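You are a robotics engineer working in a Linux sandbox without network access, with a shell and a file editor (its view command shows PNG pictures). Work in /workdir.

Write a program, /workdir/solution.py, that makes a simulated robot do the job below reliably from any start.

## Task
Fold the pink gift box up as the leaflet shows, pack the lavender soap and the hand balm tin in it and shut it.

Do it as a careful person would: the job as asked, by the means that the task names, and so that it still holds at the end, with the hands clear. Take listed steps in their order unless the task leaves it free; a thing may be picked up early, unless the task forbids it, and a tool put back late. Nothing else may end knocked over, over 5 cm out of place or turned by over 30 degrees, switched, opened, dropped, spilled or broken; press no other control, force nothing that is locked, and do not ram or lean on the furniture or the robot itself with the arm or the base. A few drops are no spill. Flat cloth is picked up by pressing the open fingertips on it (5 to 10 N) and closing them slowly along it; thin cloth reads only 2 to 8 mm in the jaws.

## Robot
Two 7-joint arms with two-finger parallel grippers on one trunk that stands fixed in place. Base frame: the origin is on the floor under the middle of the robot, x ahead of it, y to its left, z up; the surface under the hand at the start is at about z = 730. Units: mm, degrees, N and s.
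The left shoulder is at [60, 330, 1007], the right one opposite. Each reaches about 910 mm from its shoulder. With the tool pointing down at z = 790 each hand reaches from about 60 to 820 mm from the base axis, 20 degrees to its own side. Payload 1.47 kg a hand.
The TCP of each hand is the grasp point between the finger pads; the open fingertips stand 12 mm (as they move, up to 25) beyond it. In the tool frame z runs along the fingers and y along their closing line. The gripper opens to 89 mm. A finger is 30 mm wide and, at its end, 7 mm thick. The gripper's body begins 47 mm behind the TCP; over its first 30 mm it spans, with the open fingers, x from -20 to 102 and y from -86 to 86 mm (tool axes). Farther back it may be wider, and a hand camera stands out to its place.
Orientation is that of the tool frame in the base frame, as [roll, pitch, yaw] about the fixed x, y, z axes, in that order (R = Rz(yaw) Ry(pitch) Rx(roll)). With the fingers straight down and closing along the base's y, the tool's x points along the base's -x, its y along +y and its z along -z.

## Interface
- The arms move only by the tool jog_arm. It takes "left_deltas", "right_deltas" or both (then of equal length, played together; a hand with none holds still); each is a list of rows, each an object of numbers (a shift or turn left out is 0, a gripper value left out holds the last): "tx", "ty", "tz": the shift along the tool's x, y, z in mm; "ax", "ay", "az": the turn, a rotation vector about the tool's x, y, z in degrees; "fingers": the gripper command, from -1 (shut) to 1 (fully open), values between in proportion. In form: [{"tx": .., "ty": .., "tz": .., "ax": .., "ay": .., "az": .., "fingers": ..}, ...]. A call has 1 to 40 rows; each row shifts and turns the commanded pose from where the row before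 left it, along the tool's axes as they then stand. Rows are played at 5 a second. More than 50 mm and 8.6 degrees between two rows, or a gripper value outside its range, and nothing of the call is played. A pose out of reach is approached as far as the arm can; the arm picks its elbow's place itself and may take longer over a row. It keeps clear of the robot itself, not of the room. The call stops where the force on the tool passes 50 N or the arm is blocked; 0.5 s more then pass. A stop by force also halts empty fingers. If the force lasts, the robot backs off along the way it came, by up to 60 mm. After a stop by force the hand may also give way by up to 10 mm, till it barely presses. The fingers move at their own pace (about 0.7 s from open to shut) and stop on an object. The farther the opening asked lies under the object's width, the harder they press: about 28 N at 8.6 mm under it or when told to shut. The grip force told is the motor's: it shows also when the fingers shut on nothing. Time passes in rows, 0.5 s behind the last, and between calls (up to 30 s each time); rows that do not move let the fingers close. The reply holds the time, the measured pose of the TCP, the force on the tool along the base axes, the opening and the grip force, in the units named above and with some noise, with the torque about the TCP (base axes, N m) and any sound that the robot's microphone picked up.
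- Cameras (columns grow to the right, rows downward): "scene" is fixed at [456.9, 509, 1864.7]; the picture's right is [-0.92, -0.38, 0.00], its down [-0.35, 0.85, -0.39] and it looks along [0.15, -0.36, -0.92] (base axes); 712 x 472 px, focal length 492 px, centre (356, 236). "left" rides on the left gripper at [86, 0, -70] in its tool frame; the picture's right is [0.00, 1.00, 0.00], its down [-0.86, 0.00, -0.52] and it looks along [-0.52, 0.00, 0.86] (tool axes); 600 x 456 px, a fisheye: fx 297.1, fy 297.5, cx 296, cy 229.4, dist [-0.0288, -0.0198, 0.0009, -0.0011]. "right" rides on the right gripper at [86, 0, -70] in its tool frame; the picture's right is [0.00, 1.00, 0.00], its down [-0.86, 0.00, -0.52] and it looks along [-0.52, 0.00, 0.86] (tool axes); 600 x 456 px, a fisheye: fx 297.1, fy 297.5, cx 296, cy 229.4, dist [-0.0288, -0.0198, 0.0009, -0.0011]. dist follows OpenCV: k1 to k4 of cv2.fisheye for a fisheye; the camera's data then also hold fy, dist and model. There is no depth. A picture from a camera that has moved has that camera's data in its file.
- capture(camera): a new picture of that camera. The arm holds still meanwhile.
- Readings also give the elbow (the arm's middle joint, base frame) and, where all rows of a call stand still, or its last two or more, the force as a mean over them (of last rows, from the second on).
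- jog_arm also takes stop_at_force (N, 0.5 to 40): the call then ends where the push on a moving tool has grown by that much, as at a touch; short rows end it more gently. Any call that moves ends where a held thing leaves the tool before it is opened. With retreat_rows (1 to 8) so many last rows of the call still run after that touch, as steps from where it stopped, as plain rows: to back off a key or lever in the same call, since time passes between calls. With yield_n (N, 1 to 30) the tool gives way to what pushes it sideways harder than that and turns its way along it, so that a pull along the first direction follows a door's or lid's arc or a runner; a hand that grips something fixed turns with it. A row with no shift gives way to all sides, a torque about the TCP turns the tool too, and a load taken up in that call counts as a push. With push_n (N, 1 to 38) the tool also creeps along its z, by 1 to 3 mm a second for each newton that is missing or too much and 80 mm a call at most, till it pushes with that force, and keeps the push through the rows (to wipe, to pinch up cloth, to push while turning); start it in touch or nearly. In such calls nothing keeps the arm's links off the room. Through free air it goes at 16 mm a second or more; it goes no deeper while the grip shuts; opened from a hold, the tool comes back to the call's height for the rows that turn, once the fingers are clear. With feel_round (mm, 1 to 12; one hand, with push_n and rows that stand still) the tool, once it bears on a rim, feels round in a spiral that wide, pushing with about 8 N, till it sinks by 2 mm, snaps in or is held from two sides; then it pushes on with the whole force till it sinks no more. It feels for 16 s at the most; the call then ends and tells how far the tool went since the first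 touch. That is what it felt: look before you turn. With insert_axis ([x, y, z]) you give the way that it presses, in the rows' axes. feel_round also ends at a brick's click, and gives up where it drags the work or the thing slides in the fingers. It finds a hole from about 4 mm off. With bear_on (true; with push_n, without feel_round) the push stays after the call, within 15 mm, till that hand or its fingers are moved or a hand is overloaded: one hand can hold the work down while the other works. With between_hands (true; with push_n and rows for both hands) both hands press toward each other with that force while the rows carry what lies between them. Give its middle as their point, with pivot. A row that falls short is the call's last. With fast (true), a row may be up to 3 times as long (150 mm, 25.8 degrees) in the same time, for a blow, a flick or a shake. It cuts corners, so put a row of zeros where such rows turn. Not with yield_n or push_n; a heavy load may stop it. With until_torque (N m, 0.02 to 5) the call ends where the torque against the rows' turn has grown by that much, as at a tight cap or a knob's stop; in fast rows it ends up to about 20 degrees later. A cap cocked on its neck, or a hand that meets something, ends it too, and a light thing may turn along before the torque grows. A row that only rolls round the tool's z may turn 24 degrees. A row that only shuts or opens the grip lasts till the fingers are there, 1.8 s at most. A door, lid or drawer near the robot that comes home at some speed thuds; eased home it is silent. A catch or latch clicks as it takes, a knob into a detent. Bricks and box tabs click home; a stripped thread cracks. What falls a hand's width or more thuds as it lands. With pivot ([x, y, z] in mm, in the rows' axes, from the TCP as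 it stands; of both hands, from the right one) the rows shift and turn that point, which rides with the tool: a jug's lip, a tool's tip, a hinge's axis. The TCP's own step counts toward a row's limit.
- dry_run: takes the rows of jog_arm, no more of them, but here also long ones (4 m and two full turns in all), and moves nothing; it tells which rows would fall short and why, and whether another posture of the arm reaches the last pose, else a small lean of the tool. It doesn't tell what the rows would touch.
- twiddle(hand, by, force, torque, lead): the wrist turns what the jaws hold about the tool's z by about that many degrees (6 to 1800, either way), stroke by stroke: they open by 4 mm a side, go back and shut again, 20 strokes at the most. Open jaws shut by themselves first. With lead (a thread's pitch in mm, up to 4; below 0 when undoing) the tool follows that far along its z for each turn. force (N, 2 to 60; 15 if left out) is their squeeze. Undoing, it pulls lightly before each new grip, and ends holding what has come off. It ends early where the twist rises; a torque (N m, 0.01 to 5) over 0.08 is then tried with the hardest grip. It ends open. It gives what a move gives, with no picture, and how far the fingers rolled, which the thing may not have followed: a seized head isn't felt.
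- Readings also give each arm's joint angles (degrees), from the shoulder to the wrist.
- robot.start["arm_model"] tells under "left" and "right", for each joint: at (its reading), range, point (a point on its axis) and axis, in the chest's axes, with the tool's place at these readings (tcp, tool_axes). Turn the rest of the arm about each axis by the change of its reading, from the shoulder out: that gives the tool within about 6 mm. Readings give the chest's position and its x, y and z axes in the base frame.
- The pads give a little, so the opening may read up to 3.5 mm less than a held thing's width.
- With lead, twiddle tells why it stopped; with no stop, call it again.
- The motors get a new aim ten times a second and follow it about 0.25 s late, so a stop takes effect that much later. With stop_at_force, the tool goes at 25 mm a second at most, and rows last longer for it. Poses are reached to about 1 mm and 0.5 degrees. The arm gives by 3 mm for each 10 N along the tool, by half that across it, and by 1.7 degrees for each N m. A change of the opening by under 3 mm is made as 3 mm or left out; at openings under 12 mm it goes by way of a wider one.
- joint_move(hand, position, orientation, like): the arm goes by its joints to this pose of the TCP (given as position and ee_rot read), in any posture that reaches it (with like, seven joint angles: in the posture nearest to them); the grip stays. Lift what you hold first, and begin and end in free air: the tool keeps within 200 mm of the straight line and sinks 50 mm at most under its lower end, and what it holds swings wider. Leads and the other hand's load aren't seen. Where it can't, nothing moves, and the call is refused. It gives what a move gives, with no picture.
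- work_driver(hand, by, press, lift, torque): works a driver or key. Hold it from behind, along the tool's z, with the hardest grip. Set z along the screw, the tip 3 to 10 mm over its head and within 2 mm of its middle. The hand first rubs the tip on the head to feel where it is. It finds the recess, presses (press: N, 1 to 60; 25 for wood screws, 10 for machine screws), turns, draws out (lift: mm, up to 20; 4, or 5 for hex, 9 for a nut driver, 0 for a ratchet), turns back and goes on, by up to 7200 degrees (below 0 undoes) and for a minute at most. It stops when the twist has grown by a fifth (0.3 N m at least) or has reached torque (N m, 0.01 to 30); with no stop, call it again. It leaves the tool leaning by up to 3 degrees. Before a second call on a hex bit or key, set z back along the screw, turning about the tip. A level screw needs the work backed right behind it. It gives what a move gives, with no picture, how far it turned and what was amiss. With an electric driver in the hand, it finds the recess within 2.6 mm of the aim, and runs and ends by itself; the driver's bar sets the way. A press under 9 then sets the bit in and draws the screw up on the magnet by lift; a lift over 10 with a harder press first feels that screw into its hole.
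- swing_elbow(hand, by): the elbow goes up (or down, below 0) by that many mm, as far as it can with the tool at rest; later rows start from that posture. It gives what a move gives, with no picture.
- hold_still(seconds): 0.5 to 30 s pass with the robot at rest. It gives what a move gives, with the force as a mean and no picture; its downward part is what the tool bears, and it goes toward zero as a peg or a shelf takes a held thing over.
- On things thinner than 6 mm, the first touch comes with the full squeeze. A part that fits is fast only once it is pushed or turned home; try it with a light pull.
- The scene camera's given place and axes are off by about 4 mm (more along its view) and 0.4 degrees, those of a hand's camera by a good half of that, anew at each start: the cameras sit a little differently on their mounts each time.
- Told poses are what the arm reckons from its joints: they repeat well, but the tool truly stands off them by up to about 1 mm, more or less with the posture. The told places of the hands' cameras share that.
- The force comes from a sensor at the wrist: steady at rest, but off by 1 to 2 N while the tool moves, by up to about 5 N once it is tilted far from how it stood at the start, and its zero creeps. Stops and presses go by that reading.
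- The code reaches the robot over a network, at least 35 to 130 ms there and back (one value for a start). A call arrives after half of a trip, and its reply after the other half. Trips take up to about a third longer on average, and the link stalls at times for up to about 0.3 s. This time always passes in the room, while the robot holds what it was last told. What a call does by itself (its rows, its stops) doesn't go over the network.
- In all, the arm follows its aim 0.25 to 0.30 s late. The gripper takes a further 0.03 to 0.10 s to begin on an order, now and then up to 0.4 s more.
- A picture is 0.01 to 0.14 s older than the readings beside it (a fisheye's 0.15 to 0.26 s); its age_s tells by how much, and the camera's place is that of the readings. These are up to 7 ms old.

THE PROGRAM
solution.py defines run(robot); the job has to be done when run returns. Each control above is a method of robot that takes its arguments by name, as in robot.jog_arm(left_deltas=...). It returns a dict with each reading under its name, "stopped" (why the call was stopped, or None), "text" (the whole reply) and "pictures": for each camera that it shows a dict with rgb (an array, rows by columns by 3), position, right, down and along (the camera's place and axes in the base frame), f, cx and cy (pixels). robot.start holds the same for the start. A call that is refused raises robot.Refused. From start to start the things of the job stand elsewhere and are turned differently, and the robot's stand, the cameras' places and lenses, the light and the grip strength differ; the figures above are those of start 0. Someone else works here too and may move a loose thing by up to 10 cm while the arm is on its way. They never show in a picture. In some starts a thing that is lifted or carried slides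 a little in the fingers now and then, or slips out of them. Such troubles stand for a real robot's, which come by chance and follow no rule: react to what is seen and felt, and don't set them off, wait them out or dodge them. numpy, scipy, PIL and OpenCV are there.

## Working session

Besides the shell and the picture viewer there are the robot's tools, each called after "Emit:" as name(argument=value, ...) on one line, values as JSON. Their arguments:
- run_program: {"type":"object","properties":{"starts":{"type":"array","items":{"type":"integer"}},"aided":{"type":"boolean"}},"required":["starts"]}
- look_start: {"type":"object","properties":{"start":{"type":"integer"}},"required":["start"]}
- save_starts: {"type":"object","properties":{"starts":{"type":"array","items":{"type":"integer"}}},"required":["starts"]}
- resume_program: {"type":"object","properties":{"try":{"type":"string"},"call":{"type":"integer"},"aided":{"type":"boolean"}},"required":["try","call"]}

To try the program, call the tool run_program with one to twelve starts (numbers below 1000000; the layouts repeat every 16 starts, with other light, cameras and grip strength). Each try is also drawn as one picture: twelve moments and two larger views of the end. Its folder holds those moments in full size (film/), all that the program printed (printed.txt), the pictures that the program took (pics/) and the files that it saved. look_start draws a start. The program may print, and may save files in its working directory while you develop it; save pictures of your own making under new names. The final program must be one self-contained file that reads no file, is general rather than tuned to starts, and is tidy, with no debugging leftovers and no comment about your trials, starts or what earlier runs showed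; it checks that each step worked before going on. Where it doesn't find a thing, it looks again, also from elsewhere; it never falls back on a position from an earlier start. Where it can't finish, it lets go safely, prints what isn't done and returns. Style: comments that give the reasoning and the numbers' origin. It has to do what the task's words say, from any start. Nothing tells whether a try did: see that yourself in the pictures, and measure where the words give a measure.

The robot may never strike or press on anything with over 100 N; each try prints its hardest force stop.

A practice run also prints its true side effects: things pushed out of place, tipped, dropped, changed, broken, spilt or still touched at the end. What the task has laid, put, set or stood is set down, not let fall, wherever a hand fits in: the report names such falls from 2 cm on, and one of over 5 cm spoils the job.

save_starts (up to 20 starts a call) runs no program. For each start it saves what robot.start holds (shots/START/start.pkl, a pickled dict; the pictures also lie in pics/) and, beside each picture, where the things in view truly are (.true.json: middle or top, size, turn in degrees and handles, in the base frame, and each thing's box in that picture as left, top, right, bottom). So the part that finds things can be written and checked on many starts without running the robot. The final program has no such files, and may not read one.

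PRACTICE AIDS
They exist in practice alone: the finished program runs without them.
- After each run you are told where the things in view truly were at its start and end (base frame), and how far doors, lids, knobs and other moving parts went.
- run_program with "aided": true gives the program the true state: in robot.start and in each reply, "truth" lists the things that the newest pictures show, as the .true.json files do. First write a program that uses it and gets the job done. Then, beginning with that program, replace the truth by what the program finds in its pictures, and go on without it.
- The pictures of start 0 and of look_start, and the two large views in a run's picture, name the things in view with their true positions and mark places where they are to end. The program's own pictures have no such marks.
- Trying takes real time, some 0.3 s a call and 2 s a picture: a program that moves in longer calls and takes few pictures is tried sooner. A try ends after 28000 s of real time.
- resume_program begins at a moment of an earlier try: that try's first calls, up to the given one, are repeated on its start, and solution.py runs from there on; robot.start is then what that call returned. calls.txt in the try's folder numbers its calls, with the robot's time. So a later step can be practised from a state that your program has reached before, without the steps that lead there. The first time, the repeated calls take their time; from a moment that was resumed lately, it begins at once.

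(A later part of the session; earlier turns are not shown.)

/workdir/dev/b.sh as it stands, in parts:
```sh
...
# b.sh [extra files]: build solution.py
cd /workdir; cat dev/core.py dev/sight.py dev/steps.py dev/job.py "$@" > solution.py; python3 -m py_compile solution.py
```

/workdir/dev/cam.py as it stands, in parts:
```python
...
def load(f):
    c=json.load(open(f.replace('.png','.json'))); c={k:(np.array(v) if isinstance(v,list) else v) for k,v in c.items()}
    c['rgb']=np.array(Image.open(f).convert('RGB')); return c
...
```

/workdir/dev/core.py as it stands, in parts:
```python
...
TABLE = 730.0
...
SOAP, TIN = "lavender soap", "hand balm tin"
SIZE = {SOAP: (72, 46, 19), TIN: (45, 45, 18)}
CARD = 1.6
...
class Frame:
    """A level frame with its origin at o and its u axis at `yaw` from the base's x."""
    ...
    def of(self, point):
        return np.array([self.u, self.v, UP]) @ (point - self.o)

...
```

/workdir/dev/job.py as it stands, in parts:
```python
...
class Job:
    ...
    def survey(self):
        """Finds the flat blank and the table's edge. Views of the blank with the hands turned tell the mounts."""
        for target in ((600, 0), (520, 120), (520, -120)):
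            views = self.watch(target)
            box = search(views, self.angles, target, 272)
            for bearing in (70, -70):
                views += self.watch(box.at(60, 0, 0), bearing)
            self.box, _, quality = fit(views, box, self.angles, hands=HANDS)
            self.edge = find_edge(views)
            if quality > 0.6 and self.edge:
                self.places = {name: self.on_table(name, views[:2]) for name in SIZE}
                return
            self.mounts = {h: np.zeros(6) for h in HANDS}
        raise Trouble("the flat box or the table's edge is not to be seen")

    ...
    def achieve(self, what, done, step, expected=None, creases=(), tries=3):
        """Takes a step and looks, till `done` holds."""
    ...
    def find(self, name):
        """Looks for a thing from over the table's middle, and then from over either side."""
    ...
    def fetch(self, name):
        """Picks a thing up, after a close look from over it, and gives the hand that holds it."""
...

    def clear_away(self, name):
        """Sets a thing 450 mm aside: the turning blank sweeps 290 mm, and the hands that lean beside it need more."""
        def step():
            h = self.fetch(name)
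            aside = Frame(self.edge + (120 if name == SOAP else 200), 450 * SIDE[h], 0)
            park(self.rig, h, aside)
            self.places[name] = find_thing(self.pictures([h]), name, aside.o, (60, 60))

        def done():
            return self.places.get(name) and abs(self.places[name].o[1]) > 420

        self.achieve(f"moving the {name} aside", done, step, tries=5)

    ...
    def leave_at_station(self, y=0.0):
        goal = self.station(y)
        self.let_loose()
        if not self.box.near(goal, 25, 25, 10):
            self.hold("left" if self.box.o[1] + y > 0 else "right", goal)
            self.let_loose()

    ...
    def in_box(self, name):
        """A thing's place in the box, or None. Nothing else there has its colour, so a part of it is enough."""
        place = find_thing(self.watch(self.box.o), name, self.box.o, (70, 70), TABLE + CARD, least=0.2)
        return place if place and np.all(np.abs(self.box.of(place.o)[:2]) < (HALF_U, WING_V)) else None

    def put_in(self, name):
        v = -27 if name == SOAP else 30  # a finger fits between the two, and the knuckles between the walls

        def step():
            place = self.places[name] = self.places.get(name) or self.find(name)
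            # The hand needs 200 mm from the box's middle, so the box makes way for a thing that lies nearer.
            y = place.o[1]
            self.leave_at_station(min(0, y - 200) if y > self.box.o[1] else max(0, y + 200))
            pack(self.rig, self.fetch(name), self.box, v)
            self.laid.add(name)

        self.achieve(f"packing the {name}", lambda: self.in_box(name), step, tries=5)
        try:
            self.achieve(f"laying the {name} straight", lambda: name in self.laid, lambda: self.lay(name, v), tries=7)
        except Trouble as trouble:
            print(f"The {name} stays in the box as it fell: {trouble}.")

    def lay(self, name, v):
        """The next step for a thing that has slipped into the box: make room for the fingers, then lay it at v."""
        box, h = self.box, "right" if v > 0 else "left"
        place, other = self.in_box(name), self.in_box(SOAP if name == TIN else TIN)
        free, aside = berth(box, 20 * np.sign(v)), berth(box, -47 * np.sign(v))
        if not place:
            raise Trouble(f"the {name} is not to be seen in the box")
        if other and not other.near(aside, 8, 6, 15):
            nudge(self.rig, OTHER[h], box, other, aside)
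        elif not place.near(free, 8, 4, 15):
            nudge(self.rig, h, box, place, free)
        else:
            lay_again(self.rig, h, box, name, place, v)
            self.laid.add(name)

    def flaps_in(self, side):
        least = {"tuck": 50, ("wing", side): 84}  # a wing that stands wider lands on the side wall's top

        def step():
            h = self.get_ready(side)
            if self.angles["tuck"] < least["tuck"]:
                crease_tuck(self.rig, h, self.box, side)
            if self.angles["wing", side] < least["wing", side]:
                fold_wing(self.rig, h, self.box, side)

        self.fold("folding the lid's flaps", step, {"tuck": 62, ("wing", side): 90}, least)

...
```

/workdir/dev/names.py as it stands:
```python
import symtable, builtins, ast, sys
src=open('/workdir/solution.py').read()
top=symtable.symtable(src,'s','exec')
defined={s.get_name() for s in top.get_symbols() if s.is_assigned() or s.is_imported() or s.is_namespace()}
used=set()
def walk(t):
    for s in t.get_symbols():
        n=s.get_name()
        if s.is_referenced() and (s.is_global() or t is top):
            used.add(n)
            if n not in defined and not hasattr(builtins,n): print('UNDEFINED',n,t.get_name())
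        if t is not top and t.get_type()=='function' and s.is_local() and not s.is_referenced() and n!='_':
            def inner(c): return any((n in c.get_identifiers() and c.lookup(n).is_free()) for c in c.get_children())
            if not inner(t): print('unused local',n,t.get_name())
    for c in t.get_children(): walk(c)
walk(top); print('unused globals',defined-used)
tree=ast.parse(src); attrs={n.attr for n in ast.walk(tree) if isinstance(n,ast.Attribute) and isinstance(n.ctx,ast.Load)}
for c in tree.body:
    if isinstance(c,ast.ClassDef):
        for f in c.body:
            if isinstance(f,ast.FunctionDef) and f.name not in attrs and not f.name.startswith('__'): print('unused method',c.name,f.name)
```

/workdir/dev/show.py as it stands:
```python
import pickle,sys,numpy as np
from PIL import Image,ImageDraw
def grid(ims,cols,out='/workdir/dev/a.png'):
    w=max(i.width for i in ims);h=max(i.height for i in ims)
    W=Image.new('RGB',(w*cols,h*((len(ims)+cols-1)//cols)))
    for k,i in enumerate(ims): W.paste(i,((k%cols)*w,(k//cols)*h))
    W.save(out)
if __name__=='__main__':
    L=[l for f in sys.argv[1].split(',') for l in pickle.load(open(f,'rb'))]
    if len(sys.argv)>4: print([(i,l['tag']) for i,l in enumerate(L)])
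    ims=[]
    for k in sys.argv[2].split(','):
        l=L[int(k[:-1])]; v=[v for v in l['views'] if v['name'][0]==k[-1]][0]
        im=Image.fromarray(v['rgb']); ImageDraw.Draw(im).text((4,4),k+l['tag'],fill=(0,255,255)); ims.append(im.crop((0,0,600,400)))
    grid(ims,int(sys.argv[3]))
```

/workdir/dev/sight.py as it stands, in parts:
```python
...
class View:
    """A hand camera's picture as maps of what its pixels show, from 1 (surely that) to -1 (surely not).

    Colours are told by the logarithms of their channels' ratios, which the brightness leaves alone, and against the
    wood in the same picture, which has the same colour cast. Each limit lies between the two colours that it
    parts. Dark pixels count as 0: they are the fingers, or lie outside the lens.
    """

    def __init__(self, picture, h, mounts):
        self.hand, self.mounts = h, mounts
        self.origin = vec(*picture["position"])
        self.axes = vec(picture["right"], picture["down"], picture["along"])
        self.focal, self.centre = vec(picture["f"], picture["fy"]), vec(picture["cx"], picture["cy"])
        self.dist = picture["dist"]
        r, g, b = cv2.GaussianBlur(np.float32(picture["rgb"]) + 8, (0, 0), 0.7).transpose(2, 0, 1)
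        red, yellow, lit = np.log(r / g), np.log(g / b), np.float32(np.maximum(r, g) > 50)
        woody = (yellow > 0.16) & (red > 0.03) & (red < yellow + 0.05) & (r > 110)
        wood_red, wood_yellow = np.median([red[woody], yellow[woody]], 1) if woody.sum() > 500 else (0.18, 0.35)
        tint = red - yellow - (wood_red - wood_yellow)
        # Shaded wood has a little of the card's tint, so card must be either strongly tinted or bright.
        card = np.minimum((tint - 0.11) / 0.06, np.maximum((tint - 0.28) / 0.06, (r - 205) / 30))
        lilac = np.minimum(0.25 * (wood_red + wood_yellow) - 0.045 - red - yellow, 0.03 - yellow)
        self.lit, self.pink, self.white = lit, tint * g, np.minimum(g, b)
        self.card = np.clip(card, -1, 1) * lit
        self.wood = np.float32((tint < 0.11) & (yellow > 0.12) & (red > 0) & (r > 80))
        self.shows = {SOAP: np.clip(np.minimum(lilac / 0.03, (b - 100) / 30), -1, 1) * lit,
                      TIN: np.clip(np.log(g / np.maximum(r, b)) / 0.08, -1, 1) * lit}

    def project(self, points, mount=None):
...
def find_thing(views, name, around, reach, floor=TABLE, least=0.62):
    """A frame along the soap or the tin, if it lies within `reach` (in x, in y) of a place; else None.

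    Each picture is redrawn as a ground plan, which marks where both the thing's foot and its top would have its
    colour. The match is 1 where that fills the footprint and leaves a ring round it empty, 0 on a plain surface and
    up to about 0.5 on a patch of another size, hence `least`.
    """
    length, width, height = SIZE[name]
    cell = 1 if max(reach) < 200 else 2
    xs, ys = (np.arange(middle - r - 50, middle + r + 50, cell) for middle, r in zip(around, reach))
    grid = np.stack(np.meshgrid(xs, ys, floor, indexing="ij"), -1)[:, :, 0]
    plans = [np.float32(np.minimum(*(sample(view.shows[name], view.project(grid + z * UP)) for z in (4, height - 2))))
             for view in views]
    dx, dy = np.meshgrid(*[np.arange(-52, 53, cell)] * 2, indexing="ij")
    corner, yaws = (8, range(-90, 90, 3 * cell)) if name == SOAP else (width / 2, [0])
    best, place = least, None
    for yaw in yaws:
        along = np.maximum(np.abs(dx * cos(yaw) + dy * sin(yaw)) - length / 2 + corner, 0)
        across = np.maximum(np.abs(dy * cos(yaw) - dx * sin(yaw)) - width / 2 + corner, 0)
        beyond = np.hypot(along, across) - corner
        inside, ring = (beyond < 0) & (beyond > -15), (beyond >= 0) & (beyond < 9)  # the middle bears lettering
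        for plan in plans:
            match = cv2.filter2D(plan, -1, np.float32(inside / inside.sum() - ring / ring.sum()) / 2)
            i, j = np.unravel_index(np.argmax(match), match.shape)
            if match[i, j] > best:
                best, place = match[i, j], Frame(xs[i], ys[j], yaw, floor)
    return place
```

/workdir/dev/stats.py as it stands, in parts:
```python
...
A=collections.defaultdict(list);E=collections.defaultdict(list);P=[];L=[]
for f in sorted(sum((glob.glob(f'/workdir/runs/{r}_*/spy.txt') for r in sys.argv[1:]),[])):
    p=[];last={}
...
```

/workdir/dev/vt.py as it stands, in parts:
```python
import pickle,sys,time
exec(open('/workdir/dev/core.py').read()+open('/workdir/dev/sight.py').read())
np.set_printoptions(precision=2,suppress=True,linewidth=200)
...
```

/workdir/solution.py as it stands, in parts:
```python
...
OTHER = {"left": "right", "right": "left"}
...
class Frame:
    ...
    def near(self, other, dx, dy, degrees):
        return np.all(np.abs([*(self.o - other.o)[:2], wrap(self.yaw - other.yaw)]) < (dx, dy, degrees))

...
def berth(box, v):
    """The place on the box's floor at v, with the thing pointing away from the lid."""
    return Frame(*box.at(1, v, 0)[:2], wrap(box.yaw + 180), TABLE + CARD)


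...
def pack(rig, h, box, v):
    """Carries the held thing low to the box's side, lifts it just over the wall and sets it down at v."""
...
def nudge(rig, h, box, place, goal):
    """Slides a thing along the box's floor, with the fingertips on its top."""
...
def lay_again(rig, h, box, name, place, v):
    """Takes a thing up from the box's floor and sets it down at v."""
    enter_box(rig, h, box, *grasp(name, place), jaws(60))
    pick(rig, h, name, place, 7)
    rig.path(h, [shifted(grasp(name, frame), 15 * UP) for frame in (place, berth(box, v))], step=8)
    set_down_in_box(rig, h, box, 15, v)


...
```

```bash
cd /workdir; for s in 30 31; do grep -n "SEE hand\|SEE lav" runs/055_start$s/spy.txt; done; cat dev/lk.py; python3 - <<'E'
import pickle,glob
for s in (30,31):
    n=len(glob.glob(f'/workdir/runs/055_start{s}/look_*.pkl'))
    print(s,[(k,l['tag']) for k in range(n) for l in [pickle.load(open(f'/workdir/runs/055_start{s}/look_{k}.pkl','rb'))] if l['tag'].startswith('in_box')])
E
```

```text
14:  SEE lavender soap (array([560., 406.]), 60) [566.0, 408.0, 739.0]
15:  SEE hand balm tin (array([ 546., -244.]), 0) [547.0, -243.0, 739.0]
342:  SEE lavender soap None [473.0, 452.0, 739.0]
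364:  SEE lavender soap (array([514.6,  23.9]), 0) [516.0, 26.0, 741.0]
367:  SEE hand balm tin (array([482.6,  65.9]), 0) [552.0, -450.0, 739.0]
370:  SEE hand balm tin (array([483.6,  64.9]), 0) [552.0, -450.0, 739.0]
373:  SEE lavender soap (array([514.6,  23.9]), 0) [516.0, 26.0, 741.0]
390:  SEE hand balm tin None [552.0, -450.0, 739.0]
393:  SEE lavender soap (array([513.8,  45.5]), 0) [516.0, 49.0, 741.0]
399:  SEE hand balm tin None [552.0, -450.0, 739.0]
402:  SEE lavender soap (array([513.9,  45.7]), 0) [516.0, 49.0, 741.0]
408:  SEE hand balm tin None [552.0, -450.0, 739.0]
411:  SEE lavender soap (array([513.8,  45.7]), 0) [516.0, 49.0, 741.0]
417:  SEE hand balm tin None [552.0, -450.0, 739.0]
420:  SEE lavender soap (array([513.9,  45.7]), 0) [516.0, 49.0, 741.0]
426:  SEE hand balm tin None [552.0, -450.0, 739.0]
429:  SEE lavender soap (array([513.8,  45.7]), 0) [516.0, 49.0, 741.0]
435:  SEE hand balm tin None [552.0, -450.0, 739.0]
438:  SEE lavender soap (array([513.9,  45.6]), 0) [516.0, 49.0, 741.0]
14:  SEE lavender soap (array([515., 354.]), 30) [514.0, 354.0, 739.0]
15:  SEE hand balm tin (array([ 589., -244.]), 0) [589.0, -244.0, 739.0]
55:  SEE hand balm tin (array([ 577., -326.]), 0) [577.0, -325.0, 739.0]
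355:  SEE lavender soap None [472.0, 449.0, 739.0]
377:  SEE lavender soap (array([527.6,  28.5]), 0) [527.0, 31.0, 741.0]
380:  SEE hand balm tin (array([489.6,  67.5]), 0) [553.0, -450.0, 739.0]
383:  SEE hand balm tin (array([490.6,  66.5]), 0) [553.0, -450.0, 739.0]
386:  SEE lavender soap (array([527.6,  27.5]), 0) [527.0, 31.0, 741.0]
404:  SEE hand balm tin None [553.0, -450.0, 739.0]
407:  SEE lavender soap (array([523.3,  53.9]), 0) [523.0, 51.0, 741.0]
413:  SEE hand balm tin None [553.0, -450.0, 739.0]
416:  SEE lavender soap (array([523.5,  54.1]), 0) [523.0, 51.0, 741.0]
422:  SEE hand balm tin None [553.0, -450.0, 739.0]
425:  SEE lavender soap (array([523.6,  54.1]), 0) [523.0, 51.0, 741.0]
431:  SEE hand balm tin None [553.0, -450.0, 739.0]
434:  SEE lavender soap (array([523.7,  46.1]), 0) [523.0, 51.0, 741.0]
440:  SEE hand balm tin None [553.0, -450.0, 739.0]
443:  SEE lavender soap (array([523.6,  54.1]), 0) [523.0, 51.0, 741.0]
449:  SEE hand balm tin None [553.0, -450.0, 739.0]
452:  SEE lavender soap (array([523.6,  54.1]), 0) [523.0, 51.0, 741.0]
import pickle,sys
from show import *
# lk.py run:look[l|r] ... cols
ims=[]
for a in sys.argv[1:-1]:
    r,k=a.split(':'); l=pickle.load(open(f'/workdir/runs/{r}/look_{int(k.rstrip("lr"))}.pkl','rb'))
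    for v in l['views']:
        if k[-1] not in 'lr' or v['name'][0]==k[-1]:
            im=Image.fromarray(v['rgb']); ImageDraw.Draw(im).text((4,4),a+l['tag'],fill=(0,255,255)); ims.append(im.crop((0,0,600,400)))
grid(ims,int(sys.argv[-1]))
30 [(32, 'in_box'), (34, 'in_box'), (35, 'in_box'), (36, 'in_box'), (37, 'in_box'), (39, 'in_box'), (40, 'in_box'), (42, 'in_box'), (43, 'in_box'), (45, 'in_box'), (46, 'in_box'), (48, 'in_box'), (49, 'in_box'), (51, 'in_box'), (52, 'in_box'), (54, 'in_box'), (55, 'in_box')]
31 [(34, 'in_box'), (36, 'in_box'), (37, 'in_box'), (38, 'in_box'), (39, 'in_box'), (41, 'in_box'), (42, 'in_box'), (44, 'in_box'), (45, 'in_box'), (47, 'in_box'), (48, 'in_box'), (50, 'in_box'), (51, 'in_box'), (53, 'in_box'), (54, 'in_box'), (56, 'in_box'), (57, 'in_box')]
```

```bash
cd /workdir/dev; python3 lk.py 055_start30:35 055_start31:37 2
```

```text
(no output)
```

View /workdir/dev/a.png

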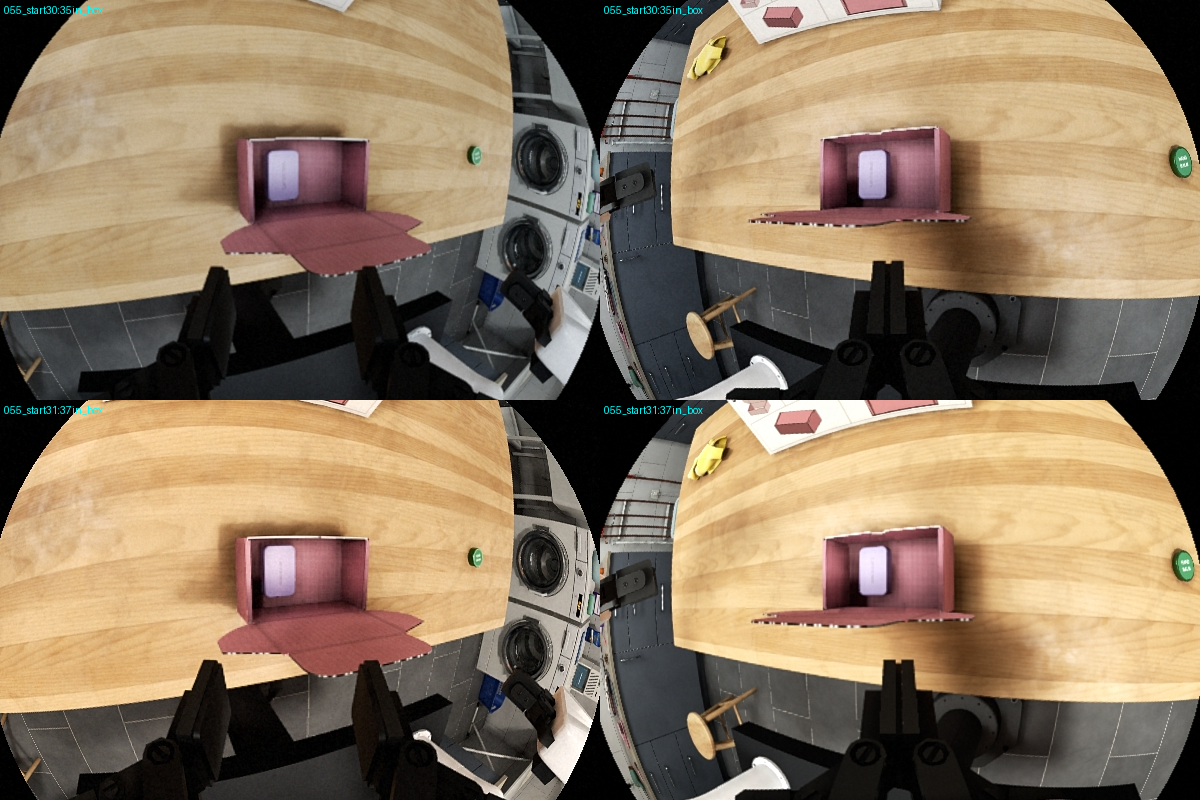

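```bash
cd /workdir; ls runs | tail -30; ls runs/055_start30/pics | head -8; ls runs/055_start30/pics | wc -l; cat runs/055_start30/pics/$(ls runs/055_start30/pics | grep json | sed -n 9p) | head -c 1500; nproc
```

```text
044_start8
045_start12
045_start2
045_start7
046_start7
047_start12
047_start2
047_start7
048_start12
048_start2
048_start7
049_start12
050_start12
051_start12
052_start16
052_start17
052_start19
052_start20
052_start21
052_start22
052_start24
052_start25
053_start21
054_start21
055_start26
055_start27
055_start28
055_start29
055_start30
055_start31
000_left.json
000_left.png
000_right.json
000_right.png
000_scene.json
000_scene.png
004_left.json
004_left.png
284
{"position": [566.1, -91.1, 1128.8], "right": [0.9353, -0.3456, -0.0766], "down": [-0.3539, -0.9134, -0.2012], "along": [-0.0004, 0.2154, -0.9765], "f": 297.1, "cx": 296.0, "cy": 229.4, "fy": 297.5, "dist": [-0.0288, -0.0198, 0.0009, -0.0011], "model": "fisheye", "age_s": 0.214}2
```

```bash
cd /workdir; cat > dev/sc.py <<'E'
# match scores of find_thing on saved looks, true and false cases
import pickle,glob,sys,numpy as np
src=''.join(open(f'/workdir/dev/{n}.py').read() for n in ('core','sight'))
src=src.replace("    return place","    return place, best")
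G={}; exec(src,G); globals().update(G)
np.set_printoptions(precision=2,suppress=True,linewidth=200)
rows=[]
for d in sorted(sum([glob.glob(f'/workdir/runs/{r}_*') for r in sys.argv[1:]],[])):
    for k in range(len(glob.glob(d+'/look_*.pkl'))):
        l=pickle.load(open(f'{d}/look_{k}.pkl','rb'))
        if l['tag'] not in('in_box','on_table'): continue
        b,ang,m,e,_=l['state']; box=Frame(*b); views=[View(v,v['name'],m) for v in l['views']]
        for name in SIZE:
            t=l['truth'].get(name); c=t and np.array(t['centre'])
            if l['tag']=='in_box':
                p,s=find_thing(views,name,box.o,(70,70),TABLE+CARD,least=-1)
                inside=t is not None and np.all(np.abs(box.of(c)[:2])<(51,80))
                rows.append(('box',name,bool(inside),s,np.linalg.norm((p.o-c)[:2]) if inside else 0,d[-11:],k))
            else:
                p,s=find_thing(views,name,(e+200,0),(200,600),least=-1)
                rows.append(('table',name,True,s,np.linalg.norm((p.o-c)[:2]) if t else -1,d[-11:],k))
                if t:
                  sg=-np.sign(c[1]); p,s=find_thing(views,name,(e+200,250*sg),(200,350),least=-1)
                  rows.append(('table',name,False,s,0,d[-11:],k))
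for key in sorted({r[:3] for r in rows}):
    rs=sorted([r for r in rows if r[:3]==key],key=lambda r:r[3])
    print(key,len(rs),'score',np.array([r[3] for r in rs[:3]+rs[-3:]]),'maxerr %.1f'%max(r[4] for r in rs),rs[0 if key[2] else -1][-2:])
E
python3 dev/sc.py 048 052 053 054 055
```

```text
Traceback (most recent call last):
  File "/workdir/dev/sc.py", line 10, in <module>
    l=pickle.load(open(f'{d}/look_{k}.pkl','rb'))
                  ~~~~^^^^^^^^^^^^^^^^^^^^^^^^^^
FileNotFoundError: [Errno 2] No such file or directory: '/workdir/runs/048_start12/look_0.pkl'
```

```bash
cd /workdir; sed -i "s|for k in range(len(glob.glob(d+'/look_\*.pkl'))):|for k in sorted(int(f.split('_')[-1][:-4]) for f in glob.glob(d+'/look_*.pkl')):|" dev/sc.py; time python3 dev/sc.py 052 053 054 055
```

```text
('box', 'hand balm tin', False) 46 score [0.07 0.07 0.09 0.25 0.25 0.31] maxerr 0.0 ('055_start29', 36)
('box', 'hand balm tin', True) 4 score [0.87 0.88 0.89 0.88 0.89 0.89] maxerr 2.6 ('055_start26', 37)
('box', 'lavender soap', False) 6 score [0.03 0.03 0.04 0.04 0.07 0.08] maxerr 0.0 ('055_start30', 32)
('box', 'lavender soap', True) 44 score [0.75 0.75 0.75 0.91 0.91 0.91] maxerr 5.0 ('055_start30', 43)
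('table', 'hand balm tin', False) 13 score [0.25 0.25 0.25 0.26 0.38 0.38] maxerr 0.0 ('055_start30', 1)
('table', 'hand balm tin', True) 13 score [0.68 0.68 0.69 0.9  0.9  0.9 ] maxerr 2.8 ('055_start31', 0)
('table', 'lavender soap', False) 13 score [0.26 0.26 0.26 0.41 0.46 0.46] maxerr 0.0 ('055_start26', 1)
('table', 'lavender soap', True) 13 score [0.69 0.69 0.77 0.91 0.94 0.94] maxerr 2.8 ('055_start28', 0)
real	0m33.560s
user	0m31.875s
sys	0m0.883s
```

```bash
cd /workdir; cp dev/sight.py /tmp/sight_old.py; python3 - <<'E'
s=open('dev/sight.py').read()
s=s.replace('''        self.shows = {SOAP: np.clip(np.minimum(lilac / 0.03, (b - 100) / 30), -1, 1) * lit,
                      TIN: np.clip(np.log(g / np.maximum(r, b)) / 0.08, -1, 1) * lit}
''','''        self.shows = {SOAP: np.clip(np.minimum(lilac / 0.03, (b - 100) / 30), -1, 1),
                      TIN: np.clip(np.minimum(np.log(g / np.maximum(r, b)) / 0.06 - 1, (g - 45) / 10), -1, 1)}
''')
open('dev/sight.py','w').write(s)
E
python3 dev/sc.py 052 053 054 055
python3 - <<'E'
# close looks: old against new score
import glob,json,numpy as np,pickle
from PIL import Image
def load(f):
    G={}; exec(open('/workdir/dev/core.py').read()+open(f).read().replace("    return place","    return place, best"),G); return G
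O,N=load('/tmp/sight_old.py'),load('/workdir/dev/sight.py')
res={}
for d in sorted(glob.glob('/workdir/runs/05[25]_*')):
    calls=[l.split()[0] for l in open(d+'/spy.txt') if ' fetch:' in l or ' achieve:' in l and 'clear_away' in l]
    for f in sorted(glob.glob(d+'/pics/*t.json')):
        j=json.load(open(f))
        if j['position'][2]>1000 or int(f.split('/')[-1][:3]) not in map(int,calls): continue
        j['rgb']=np.array(Image.open(f[:-4]+'png'))[...,:3]; h=f.split('_')[-1][:-5]
        name=O['SOAP'] if h=='left' else O['TIN']; out=[]
        for G in (O,N):
            v=G['View'](j,h,{h:np.zeros(6)}); out.append(G['find_thing']([v],name,j['position'],(150,150),least=-1))
        res.setdefault(name,[]).append((round(float(out[0][1]),2),round(float(out[1][1]),2),round(float(np.linalg.norm(out[0][0].o-out[1][0].o))),f[14:]))
for n,r in res.items(): print(n,len(r),*sorted(r,key=lambda x:x[1])[:6],max(x[2] for x in r),sep='\n')
E
```

```text
('box', 'hand balm tin', False) 46 score [0. 0. 0. 0. 0. 0.] maxerr 0.0 ('055_start27', 32)
('box', 'hand balm tin', True) 4 score [0.83 0.85 0.86 0.85 0.86 0.87] maxerr 2.7 ('055_start26', 37)
('box', 'lavender soap', False) 6 score [0.   0.   0.   0.01 0.01 0.04] maxerr 0.0 ('055_start27', 30)
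('box', 'lavender soap', True) 44 score [0.78 0.78 0.78 0.92 0.92 0.93] maxerr 4.1 ('055_start30', 42)
('table', 'hand balm tin', False) 13 score [0.11 0.2  0.2  0.22 0.22 0.22] maxerr 0.0 ('055_start30', 1)
('table', 'hand balm tin', True) 13 score [0.54 0.54 0.61 0.87 0.89 0.89] maxerr 4.5 ('055_start31', 0)
('table', 'lavender soap', False) 13 score [0.16 0.24 0.24 0.42 0.46 0.46] maxerr 0.0 ('055_start26', 1)
('table', 'lavender soap', True) 13 score [0.69 0.69 0.77 0.93 0.94 0.94] maxerr 2.8 ('055_start28', 0)
lavender soap
1
(0.89, 0.89, 0, '055_start26/pics/032_left.json')
0
hand balm tin
2
(0.23, 0.11, 112, '055_start26/pics/307_right.json')
(0.24, 0.11, 70, '055_start29/pics/324_right.json')
112
```

```bash
cd /workdir; sed -i 's|np.log(g / np.maximum(r, b)) / 0.06 - 1, (g - 45) / 10)|np.log(g / np.maximum(r, b)) / 0.08, (g - 45) / 10)|' dev/sight.py
python3 dev/sc.py 052 053 054 055
cat > dev/sc2.py <<'E'
# close looks: old against new score
import glob,json,numpy as np,pickle
from PIL import Image
def load(f):
    G={}; exec(open('/workdir/dev/core.py').read()+open(f).read().replace("    return place","    return place, best"),G); return G
O,N=load('/tmp/sight_old.py'),load('/workdir/dev/sight.py')
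res={}
for d in sorted(glob.glob('/workdir/runs/05[25]_*')):
    for f in sorted(glob.glob(d+'/pics/*t.json')):
        j=json.load(open(f))
        if not 920<j['position'][2]<935 or abs(j['position'][1])<190: continue
        j['rgb']=np.array(Image.open(f[:-4]+'png'))[...,:3]; h=f.split('_')[-1][:-5]
        name=O['SOAP'] if h=='left' else O['TIN']; out=[]
        for G in (O,N):
            v=G['View'](j,h,{h:np.zeros(6)}); out.append(G['find_thing']([v],name,j['position'],(150,150),least=-1))
        res.setdefault(name,[]).append((round(float(out[0][1]),2),round(float(out[1][1]),2),round(float(np.linalg.norm(out[0][0].o-out[1][0].o))),f[14:],j['position'][2]))
for n,r in res.items(): print(n,len(r),*sorted(r,key=lambda x:x[1])[:6],max(x[2] for x in r),sep='\n')
E
python3 dev/sc2.py
```

```text
('box', 'hand balm tin', False) 46 score [0.   0.   0.   0.12 0.13 0.31] maxerr 0.0 ('055_start29', 36)
('box', 'hand balm tin', True) 4 score [0.87 0.88 0.9  0.88 0.9  0.9 ] maxerr 2.7 ('055_start26', 37)
('box', 'lavender soap', False) 6 score [0.   0.   0.   0.01 0.01 0.04] maxerr 0.0 ('055_start27', 30)
('box', 'lavender soap', True) 44 score [0.78 0.78 0.78 0.92 0.92 0.93] maxerr 4.1 ('055_start30', 42)
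('table', 'hand balm tin', False) 13 score [0.18 0.2  0.2  0.22 0.23 0.23] maxerr 0.0 ('055_start27', 1)
('table', 'hand balm tin', True) 13 score [0.57 0.57 0.67 0.9  0.9  0.9 ] maxerr 6.3 ('055_start31', 0)
('table', 'lavender soap', False) 13 score [0.16 0.24 0.24 0.42 0.46 0.46] maxerr 0.0 ('055_start26', 1)
('table', 'lavender soap', True) 13 score [0.69 0.69 0.77 0.93 0.94 0.94] maxerr 2.8 ('055_start28', 0)
lavender soap
31
(0.81, 0.81, 0, '052_start19/pics/018_left.json', 927.7)
(0.82, 0.82, 0, '052_start19/pics/386_left.json', 927.3)
(0.85, 0.85, 0, '052_start19/pics/365_left.json', 927.1)
(0.86, 0.86, 0, '055_start28/pics/019_left.json', 926.7)
(0.88, 0.88, 0, '055_start26/pics/019_left.json', 927.1)
(0.89, 0.89, 0, '052_start21/pics/018_left.json', 927.3)
0
hand balm tin
29
(0.87, 0.86, 1, '052_start16/pics/042_right.json', 925.9)
(0.85, 0.86, 1, '052_start16/pics/373_right.json', 928.7)
(0.88, 0.88, 0, '052_start19/pics/430_right.json', 927.2)
(0.89, 0.89, 0, '052_start19/pics/040_right.json', 926.5)
(0.9, 0.89, 0, '055_start30/pics/041_right.json', 925.9)
(0.9, 0.9, 0, '052_start19/pics/409_right.json', 927.7)
1
```

```bash
cd /workdir/dev; python3 lk.py 055_start29:36 055_start31:0 2
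```

```text
(no output)
```

View /workdir/dev/a.png

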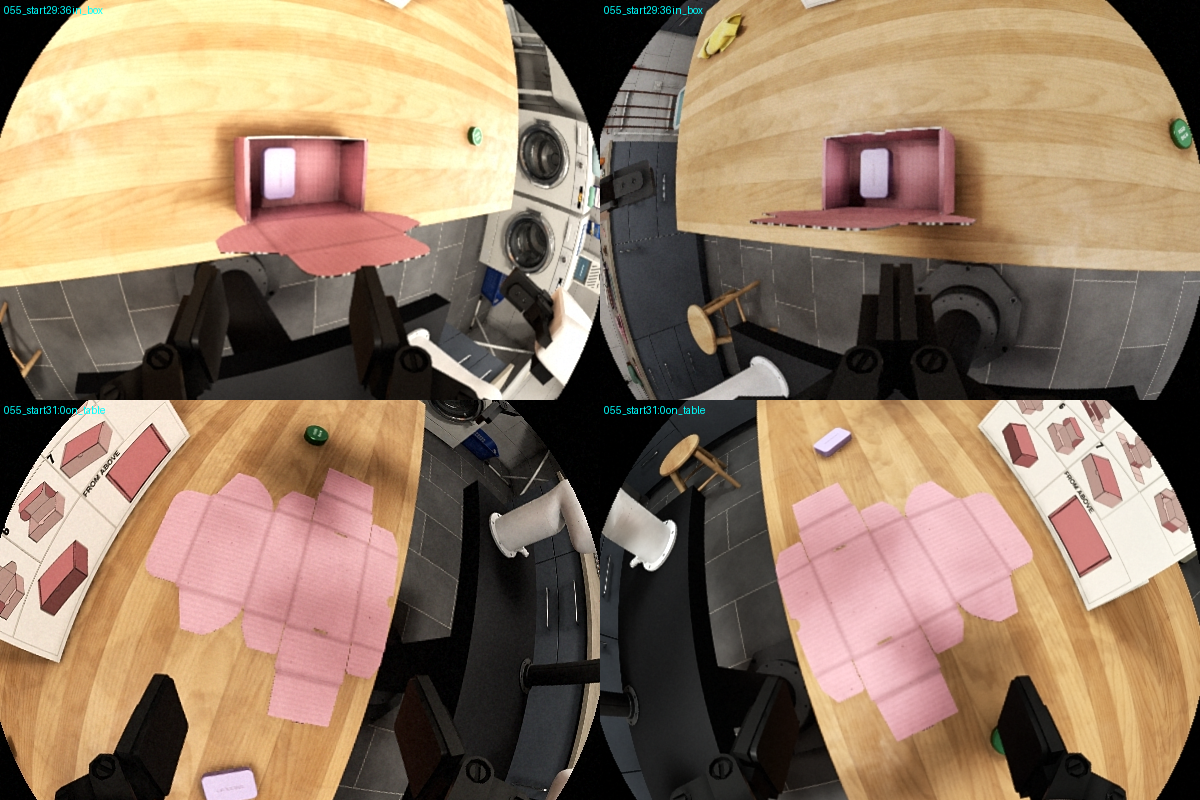

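```bash
cd /workdir; sed -i 's|np.clip(np.minimum(np.log(g / np.maximum(r, b)) / 0.08, (g - 45) / 10), -1, 1)|np.clip((g - np.maximum(r, b)) / 3 - 1, -1, 1)|' dev/sight.py
python3 dev/sc.py 052 053 054 055; python3 dev/sc2.py
```

```text
('box', 'hand balm tin', False) 46 score [0. 0. 0. 0. 0. 0.] maxerr 0.0 ('055_start27', 32)
('box', 'hand balm tin', True) 4 score [0.88 0.89 0.91 0.89 0.91 0.92] maxerr 2.7 ('055_start26', 37)
('box', 'lavender soap', False) 6 score [0.   0.   0.   0.01 0.01 0.04] maxerr 0.0 ('055_start27', 30)
('box', 'lavender soap', True) 44 score [0.78 0.78 0.78 0.92 0.92 0.93] maxerr 4.1 ('055_start30', 42)
('table', 'hand balm tin', False) 13 score [0.11 0.2  0.2  0.22 0.22 0.22] maxerr 0.0 ('055_start30', 1)
('table', 'hand balm tin', True) 13 score [0.78 0.78 0.81 0.9  0.92 0.92] maxerr 2.8 ('055_start31', 0)
('table', 'lavender soap', False) 13 score [0.16 0.24 0.24 0.42 0.46 0.46] maxerr 0.0 ('055_start26', 1)
('table', 'lavender soap', True) 13 score [0.69 0.69 0.77 0.93 0.94 0.94] maxerr 2.8 ('055_start28', 0)
lavender soap
31
(0.81, 0.81, 0, '052_start19/pics/018_left.json', 927.7)
(0.82, 0.82, 0, '052_start19/pics/386_left.json', 927.3)
(0.85, 0.85, 0, '052_start19/pics/365_left.json', 927.1)
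(0.86, 0.86, 0, '055_start28/pics/019_left.json', 926.7)
(0.88, 0.88, 0, '055_start26/pics/019_left.json', 927.1)
(0.89, 0.89, 0, '052_start21/pics/018_left.json', 927.3)
0
hand balm tin
29
(0.87, 0.85, 1, '052_start16/pics/042_right.json', 925.9)
(0.85, 0.85, 1, '052_start16/pics/373_right.json', 928.7)
(0.88, 0.86, 0, '052_start19/pics/430_right.json', 927.2)
(0.89, 0.88, 1, '052_start19/pics/040_right.json', 926.5)
(0.9, 0.88, 1, '052_start19/pics/409_right.json', 927.7)
(0.92, 0.9, 0, '052_start17/pics/063_right.json', 927.9)
1
```

```bash
cd /workdir; python3 - <<'E'
s=open('dev/job.py').read()
a=s.index("    def put_in(self, name):"); b=s.index("    def flaps_in(self, side):")
s=s[:a]+'''    def put_in(self, name):
        v = -27 if name == SOAP else 30  # a finger fits between the two, and the knuckles between the walls

        def step():
            fallen = name not in self.places and self.in_box(name)
            if fallen:
                self.straighten(name, fallen, v)
            else:
                self.bring(name, v)

        try:
            self.achieve(f"packing the {name}", lambda: name in self.laid and self.in_box(name), step, tries=9)
        except Trouble:
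            if not self.in_box(name):
                raise
            print(f"The {name} has slipped into the box and could not be laid straight.")

    def bring(self, name, v):
        """Packs a thing from the table. The hand needs 200 mm from the box's middle, else the box has to make way."""
        self.places[name] = self.places.get(name) or self.find(name)
        y = self.places[name].o[1]
        self.leave_at_station(min(0, y - 200) if y > self.box.o[1] else max(0, y + 200))
        pack(self.rig, self.fetch(name), self.box, v)
        self.laid.add(name)

    def straighten(self, name, place, v):
        """The next step for a thing that has slipped into the box: make room for the fingers, then lay it at v."""
        box, h = self.box, "right" if v > 0 else "left"
        other = self.in_box(SOAP if name == TIN else TIN)
        free, aside = berth(box, 20 * np.sign(v)), berth(box, -47 * np.sign(v))
        if other and not other.near(aside, 8, 6, 15):
            nudge(self.rig, OTHER[h], box, other, aside)
        elif not place.near(free, 8, 4, 15):
            nudge(self.rig, h, box, place, free)
        else:
            lay_again(self.rig, h, box, name, place, v)
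            self.laid.add(name)

'''+s[b:]
open('dev/job.py','w').write(s)
s=open('dev/sight.py').read()
s=s.replace('''    parts. Dark pixels count as 0: they are the fingers, or lie outside the lens.
''','''    parts. Dark pixels may hide card: they are the fingers, or lie outside the lens. The soap may be bleached to
    white, and the tin is the only thing with more green than red and blue, even in the shade.
''')
open('dev/sight.py','w').write(s)
E
dev/b.sh; awk 'length>120{print FILENAME": "FNR}' solution.py; python3 dev/names.py | grep -v "unused local"; dev/b.sh dev/debug.py; python3 dev/stats.py 055
```

```text
unused globals {'_', 'run', 'trace'}
055_start26 [16.3, 6.4, 6.7] [524, 26, 0] [521, -34, 0]
055_start27 [6.5, 6.7] [562, 27, 0] [562, -34, 0]
055_start28 [6.5, 14.3, 6.5] [555, 27, 0] [552, -32, 0]
055_start29 [6.4, 6.9] [522, 26, 0] [523, -32, 0]
055_start30 [6.3, 15.1, 6.3] [514, 46, 0] [484, 65, 0]
055_start31 [16.1, 6.5, 6.5] [524, 54, 0] [491, 66, 0]
front 6 est 86 88 true 86 88
back 6 est 87 89 true 87 89
fe- 6 est 84 90 true 83 85
be- 6 est 86 90 true 86 88
fe+ 6 est 82 88 true 84 86
be+ 6 est 84 88 true 86 88
o+ 6 est 88 90 true 88 90
o- 6 est 87 89 true 88 90
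tuck 12 est 60 63 true 61 63
w- 6 est 90 92 true 88 91
w+ 6 est 92 92 true 88 91
lid 6 est 87 90 true 91 91
survey 6 mean [-0.6  -0.03  0.05  0.94] sd [0.9  0.54 0.21 0.01] max [2.1 0.8 0.4] q [0.92 0.94 0.95 0.95]
look 181 mean [-0.13 -0.11  0.08  0.91] sd [1.15 0.74 0.26 0.05] max [3.5 2.2 0.8] q [0.75 0.76 0.76 0.77]
confirm 78 mean [-0.1  -0.18  0.09  0.85] sd [1.24 0.72 0.29 0.06] max [3.  2.1 1.1] q [0.69 0.69 0.7  0.75]
```

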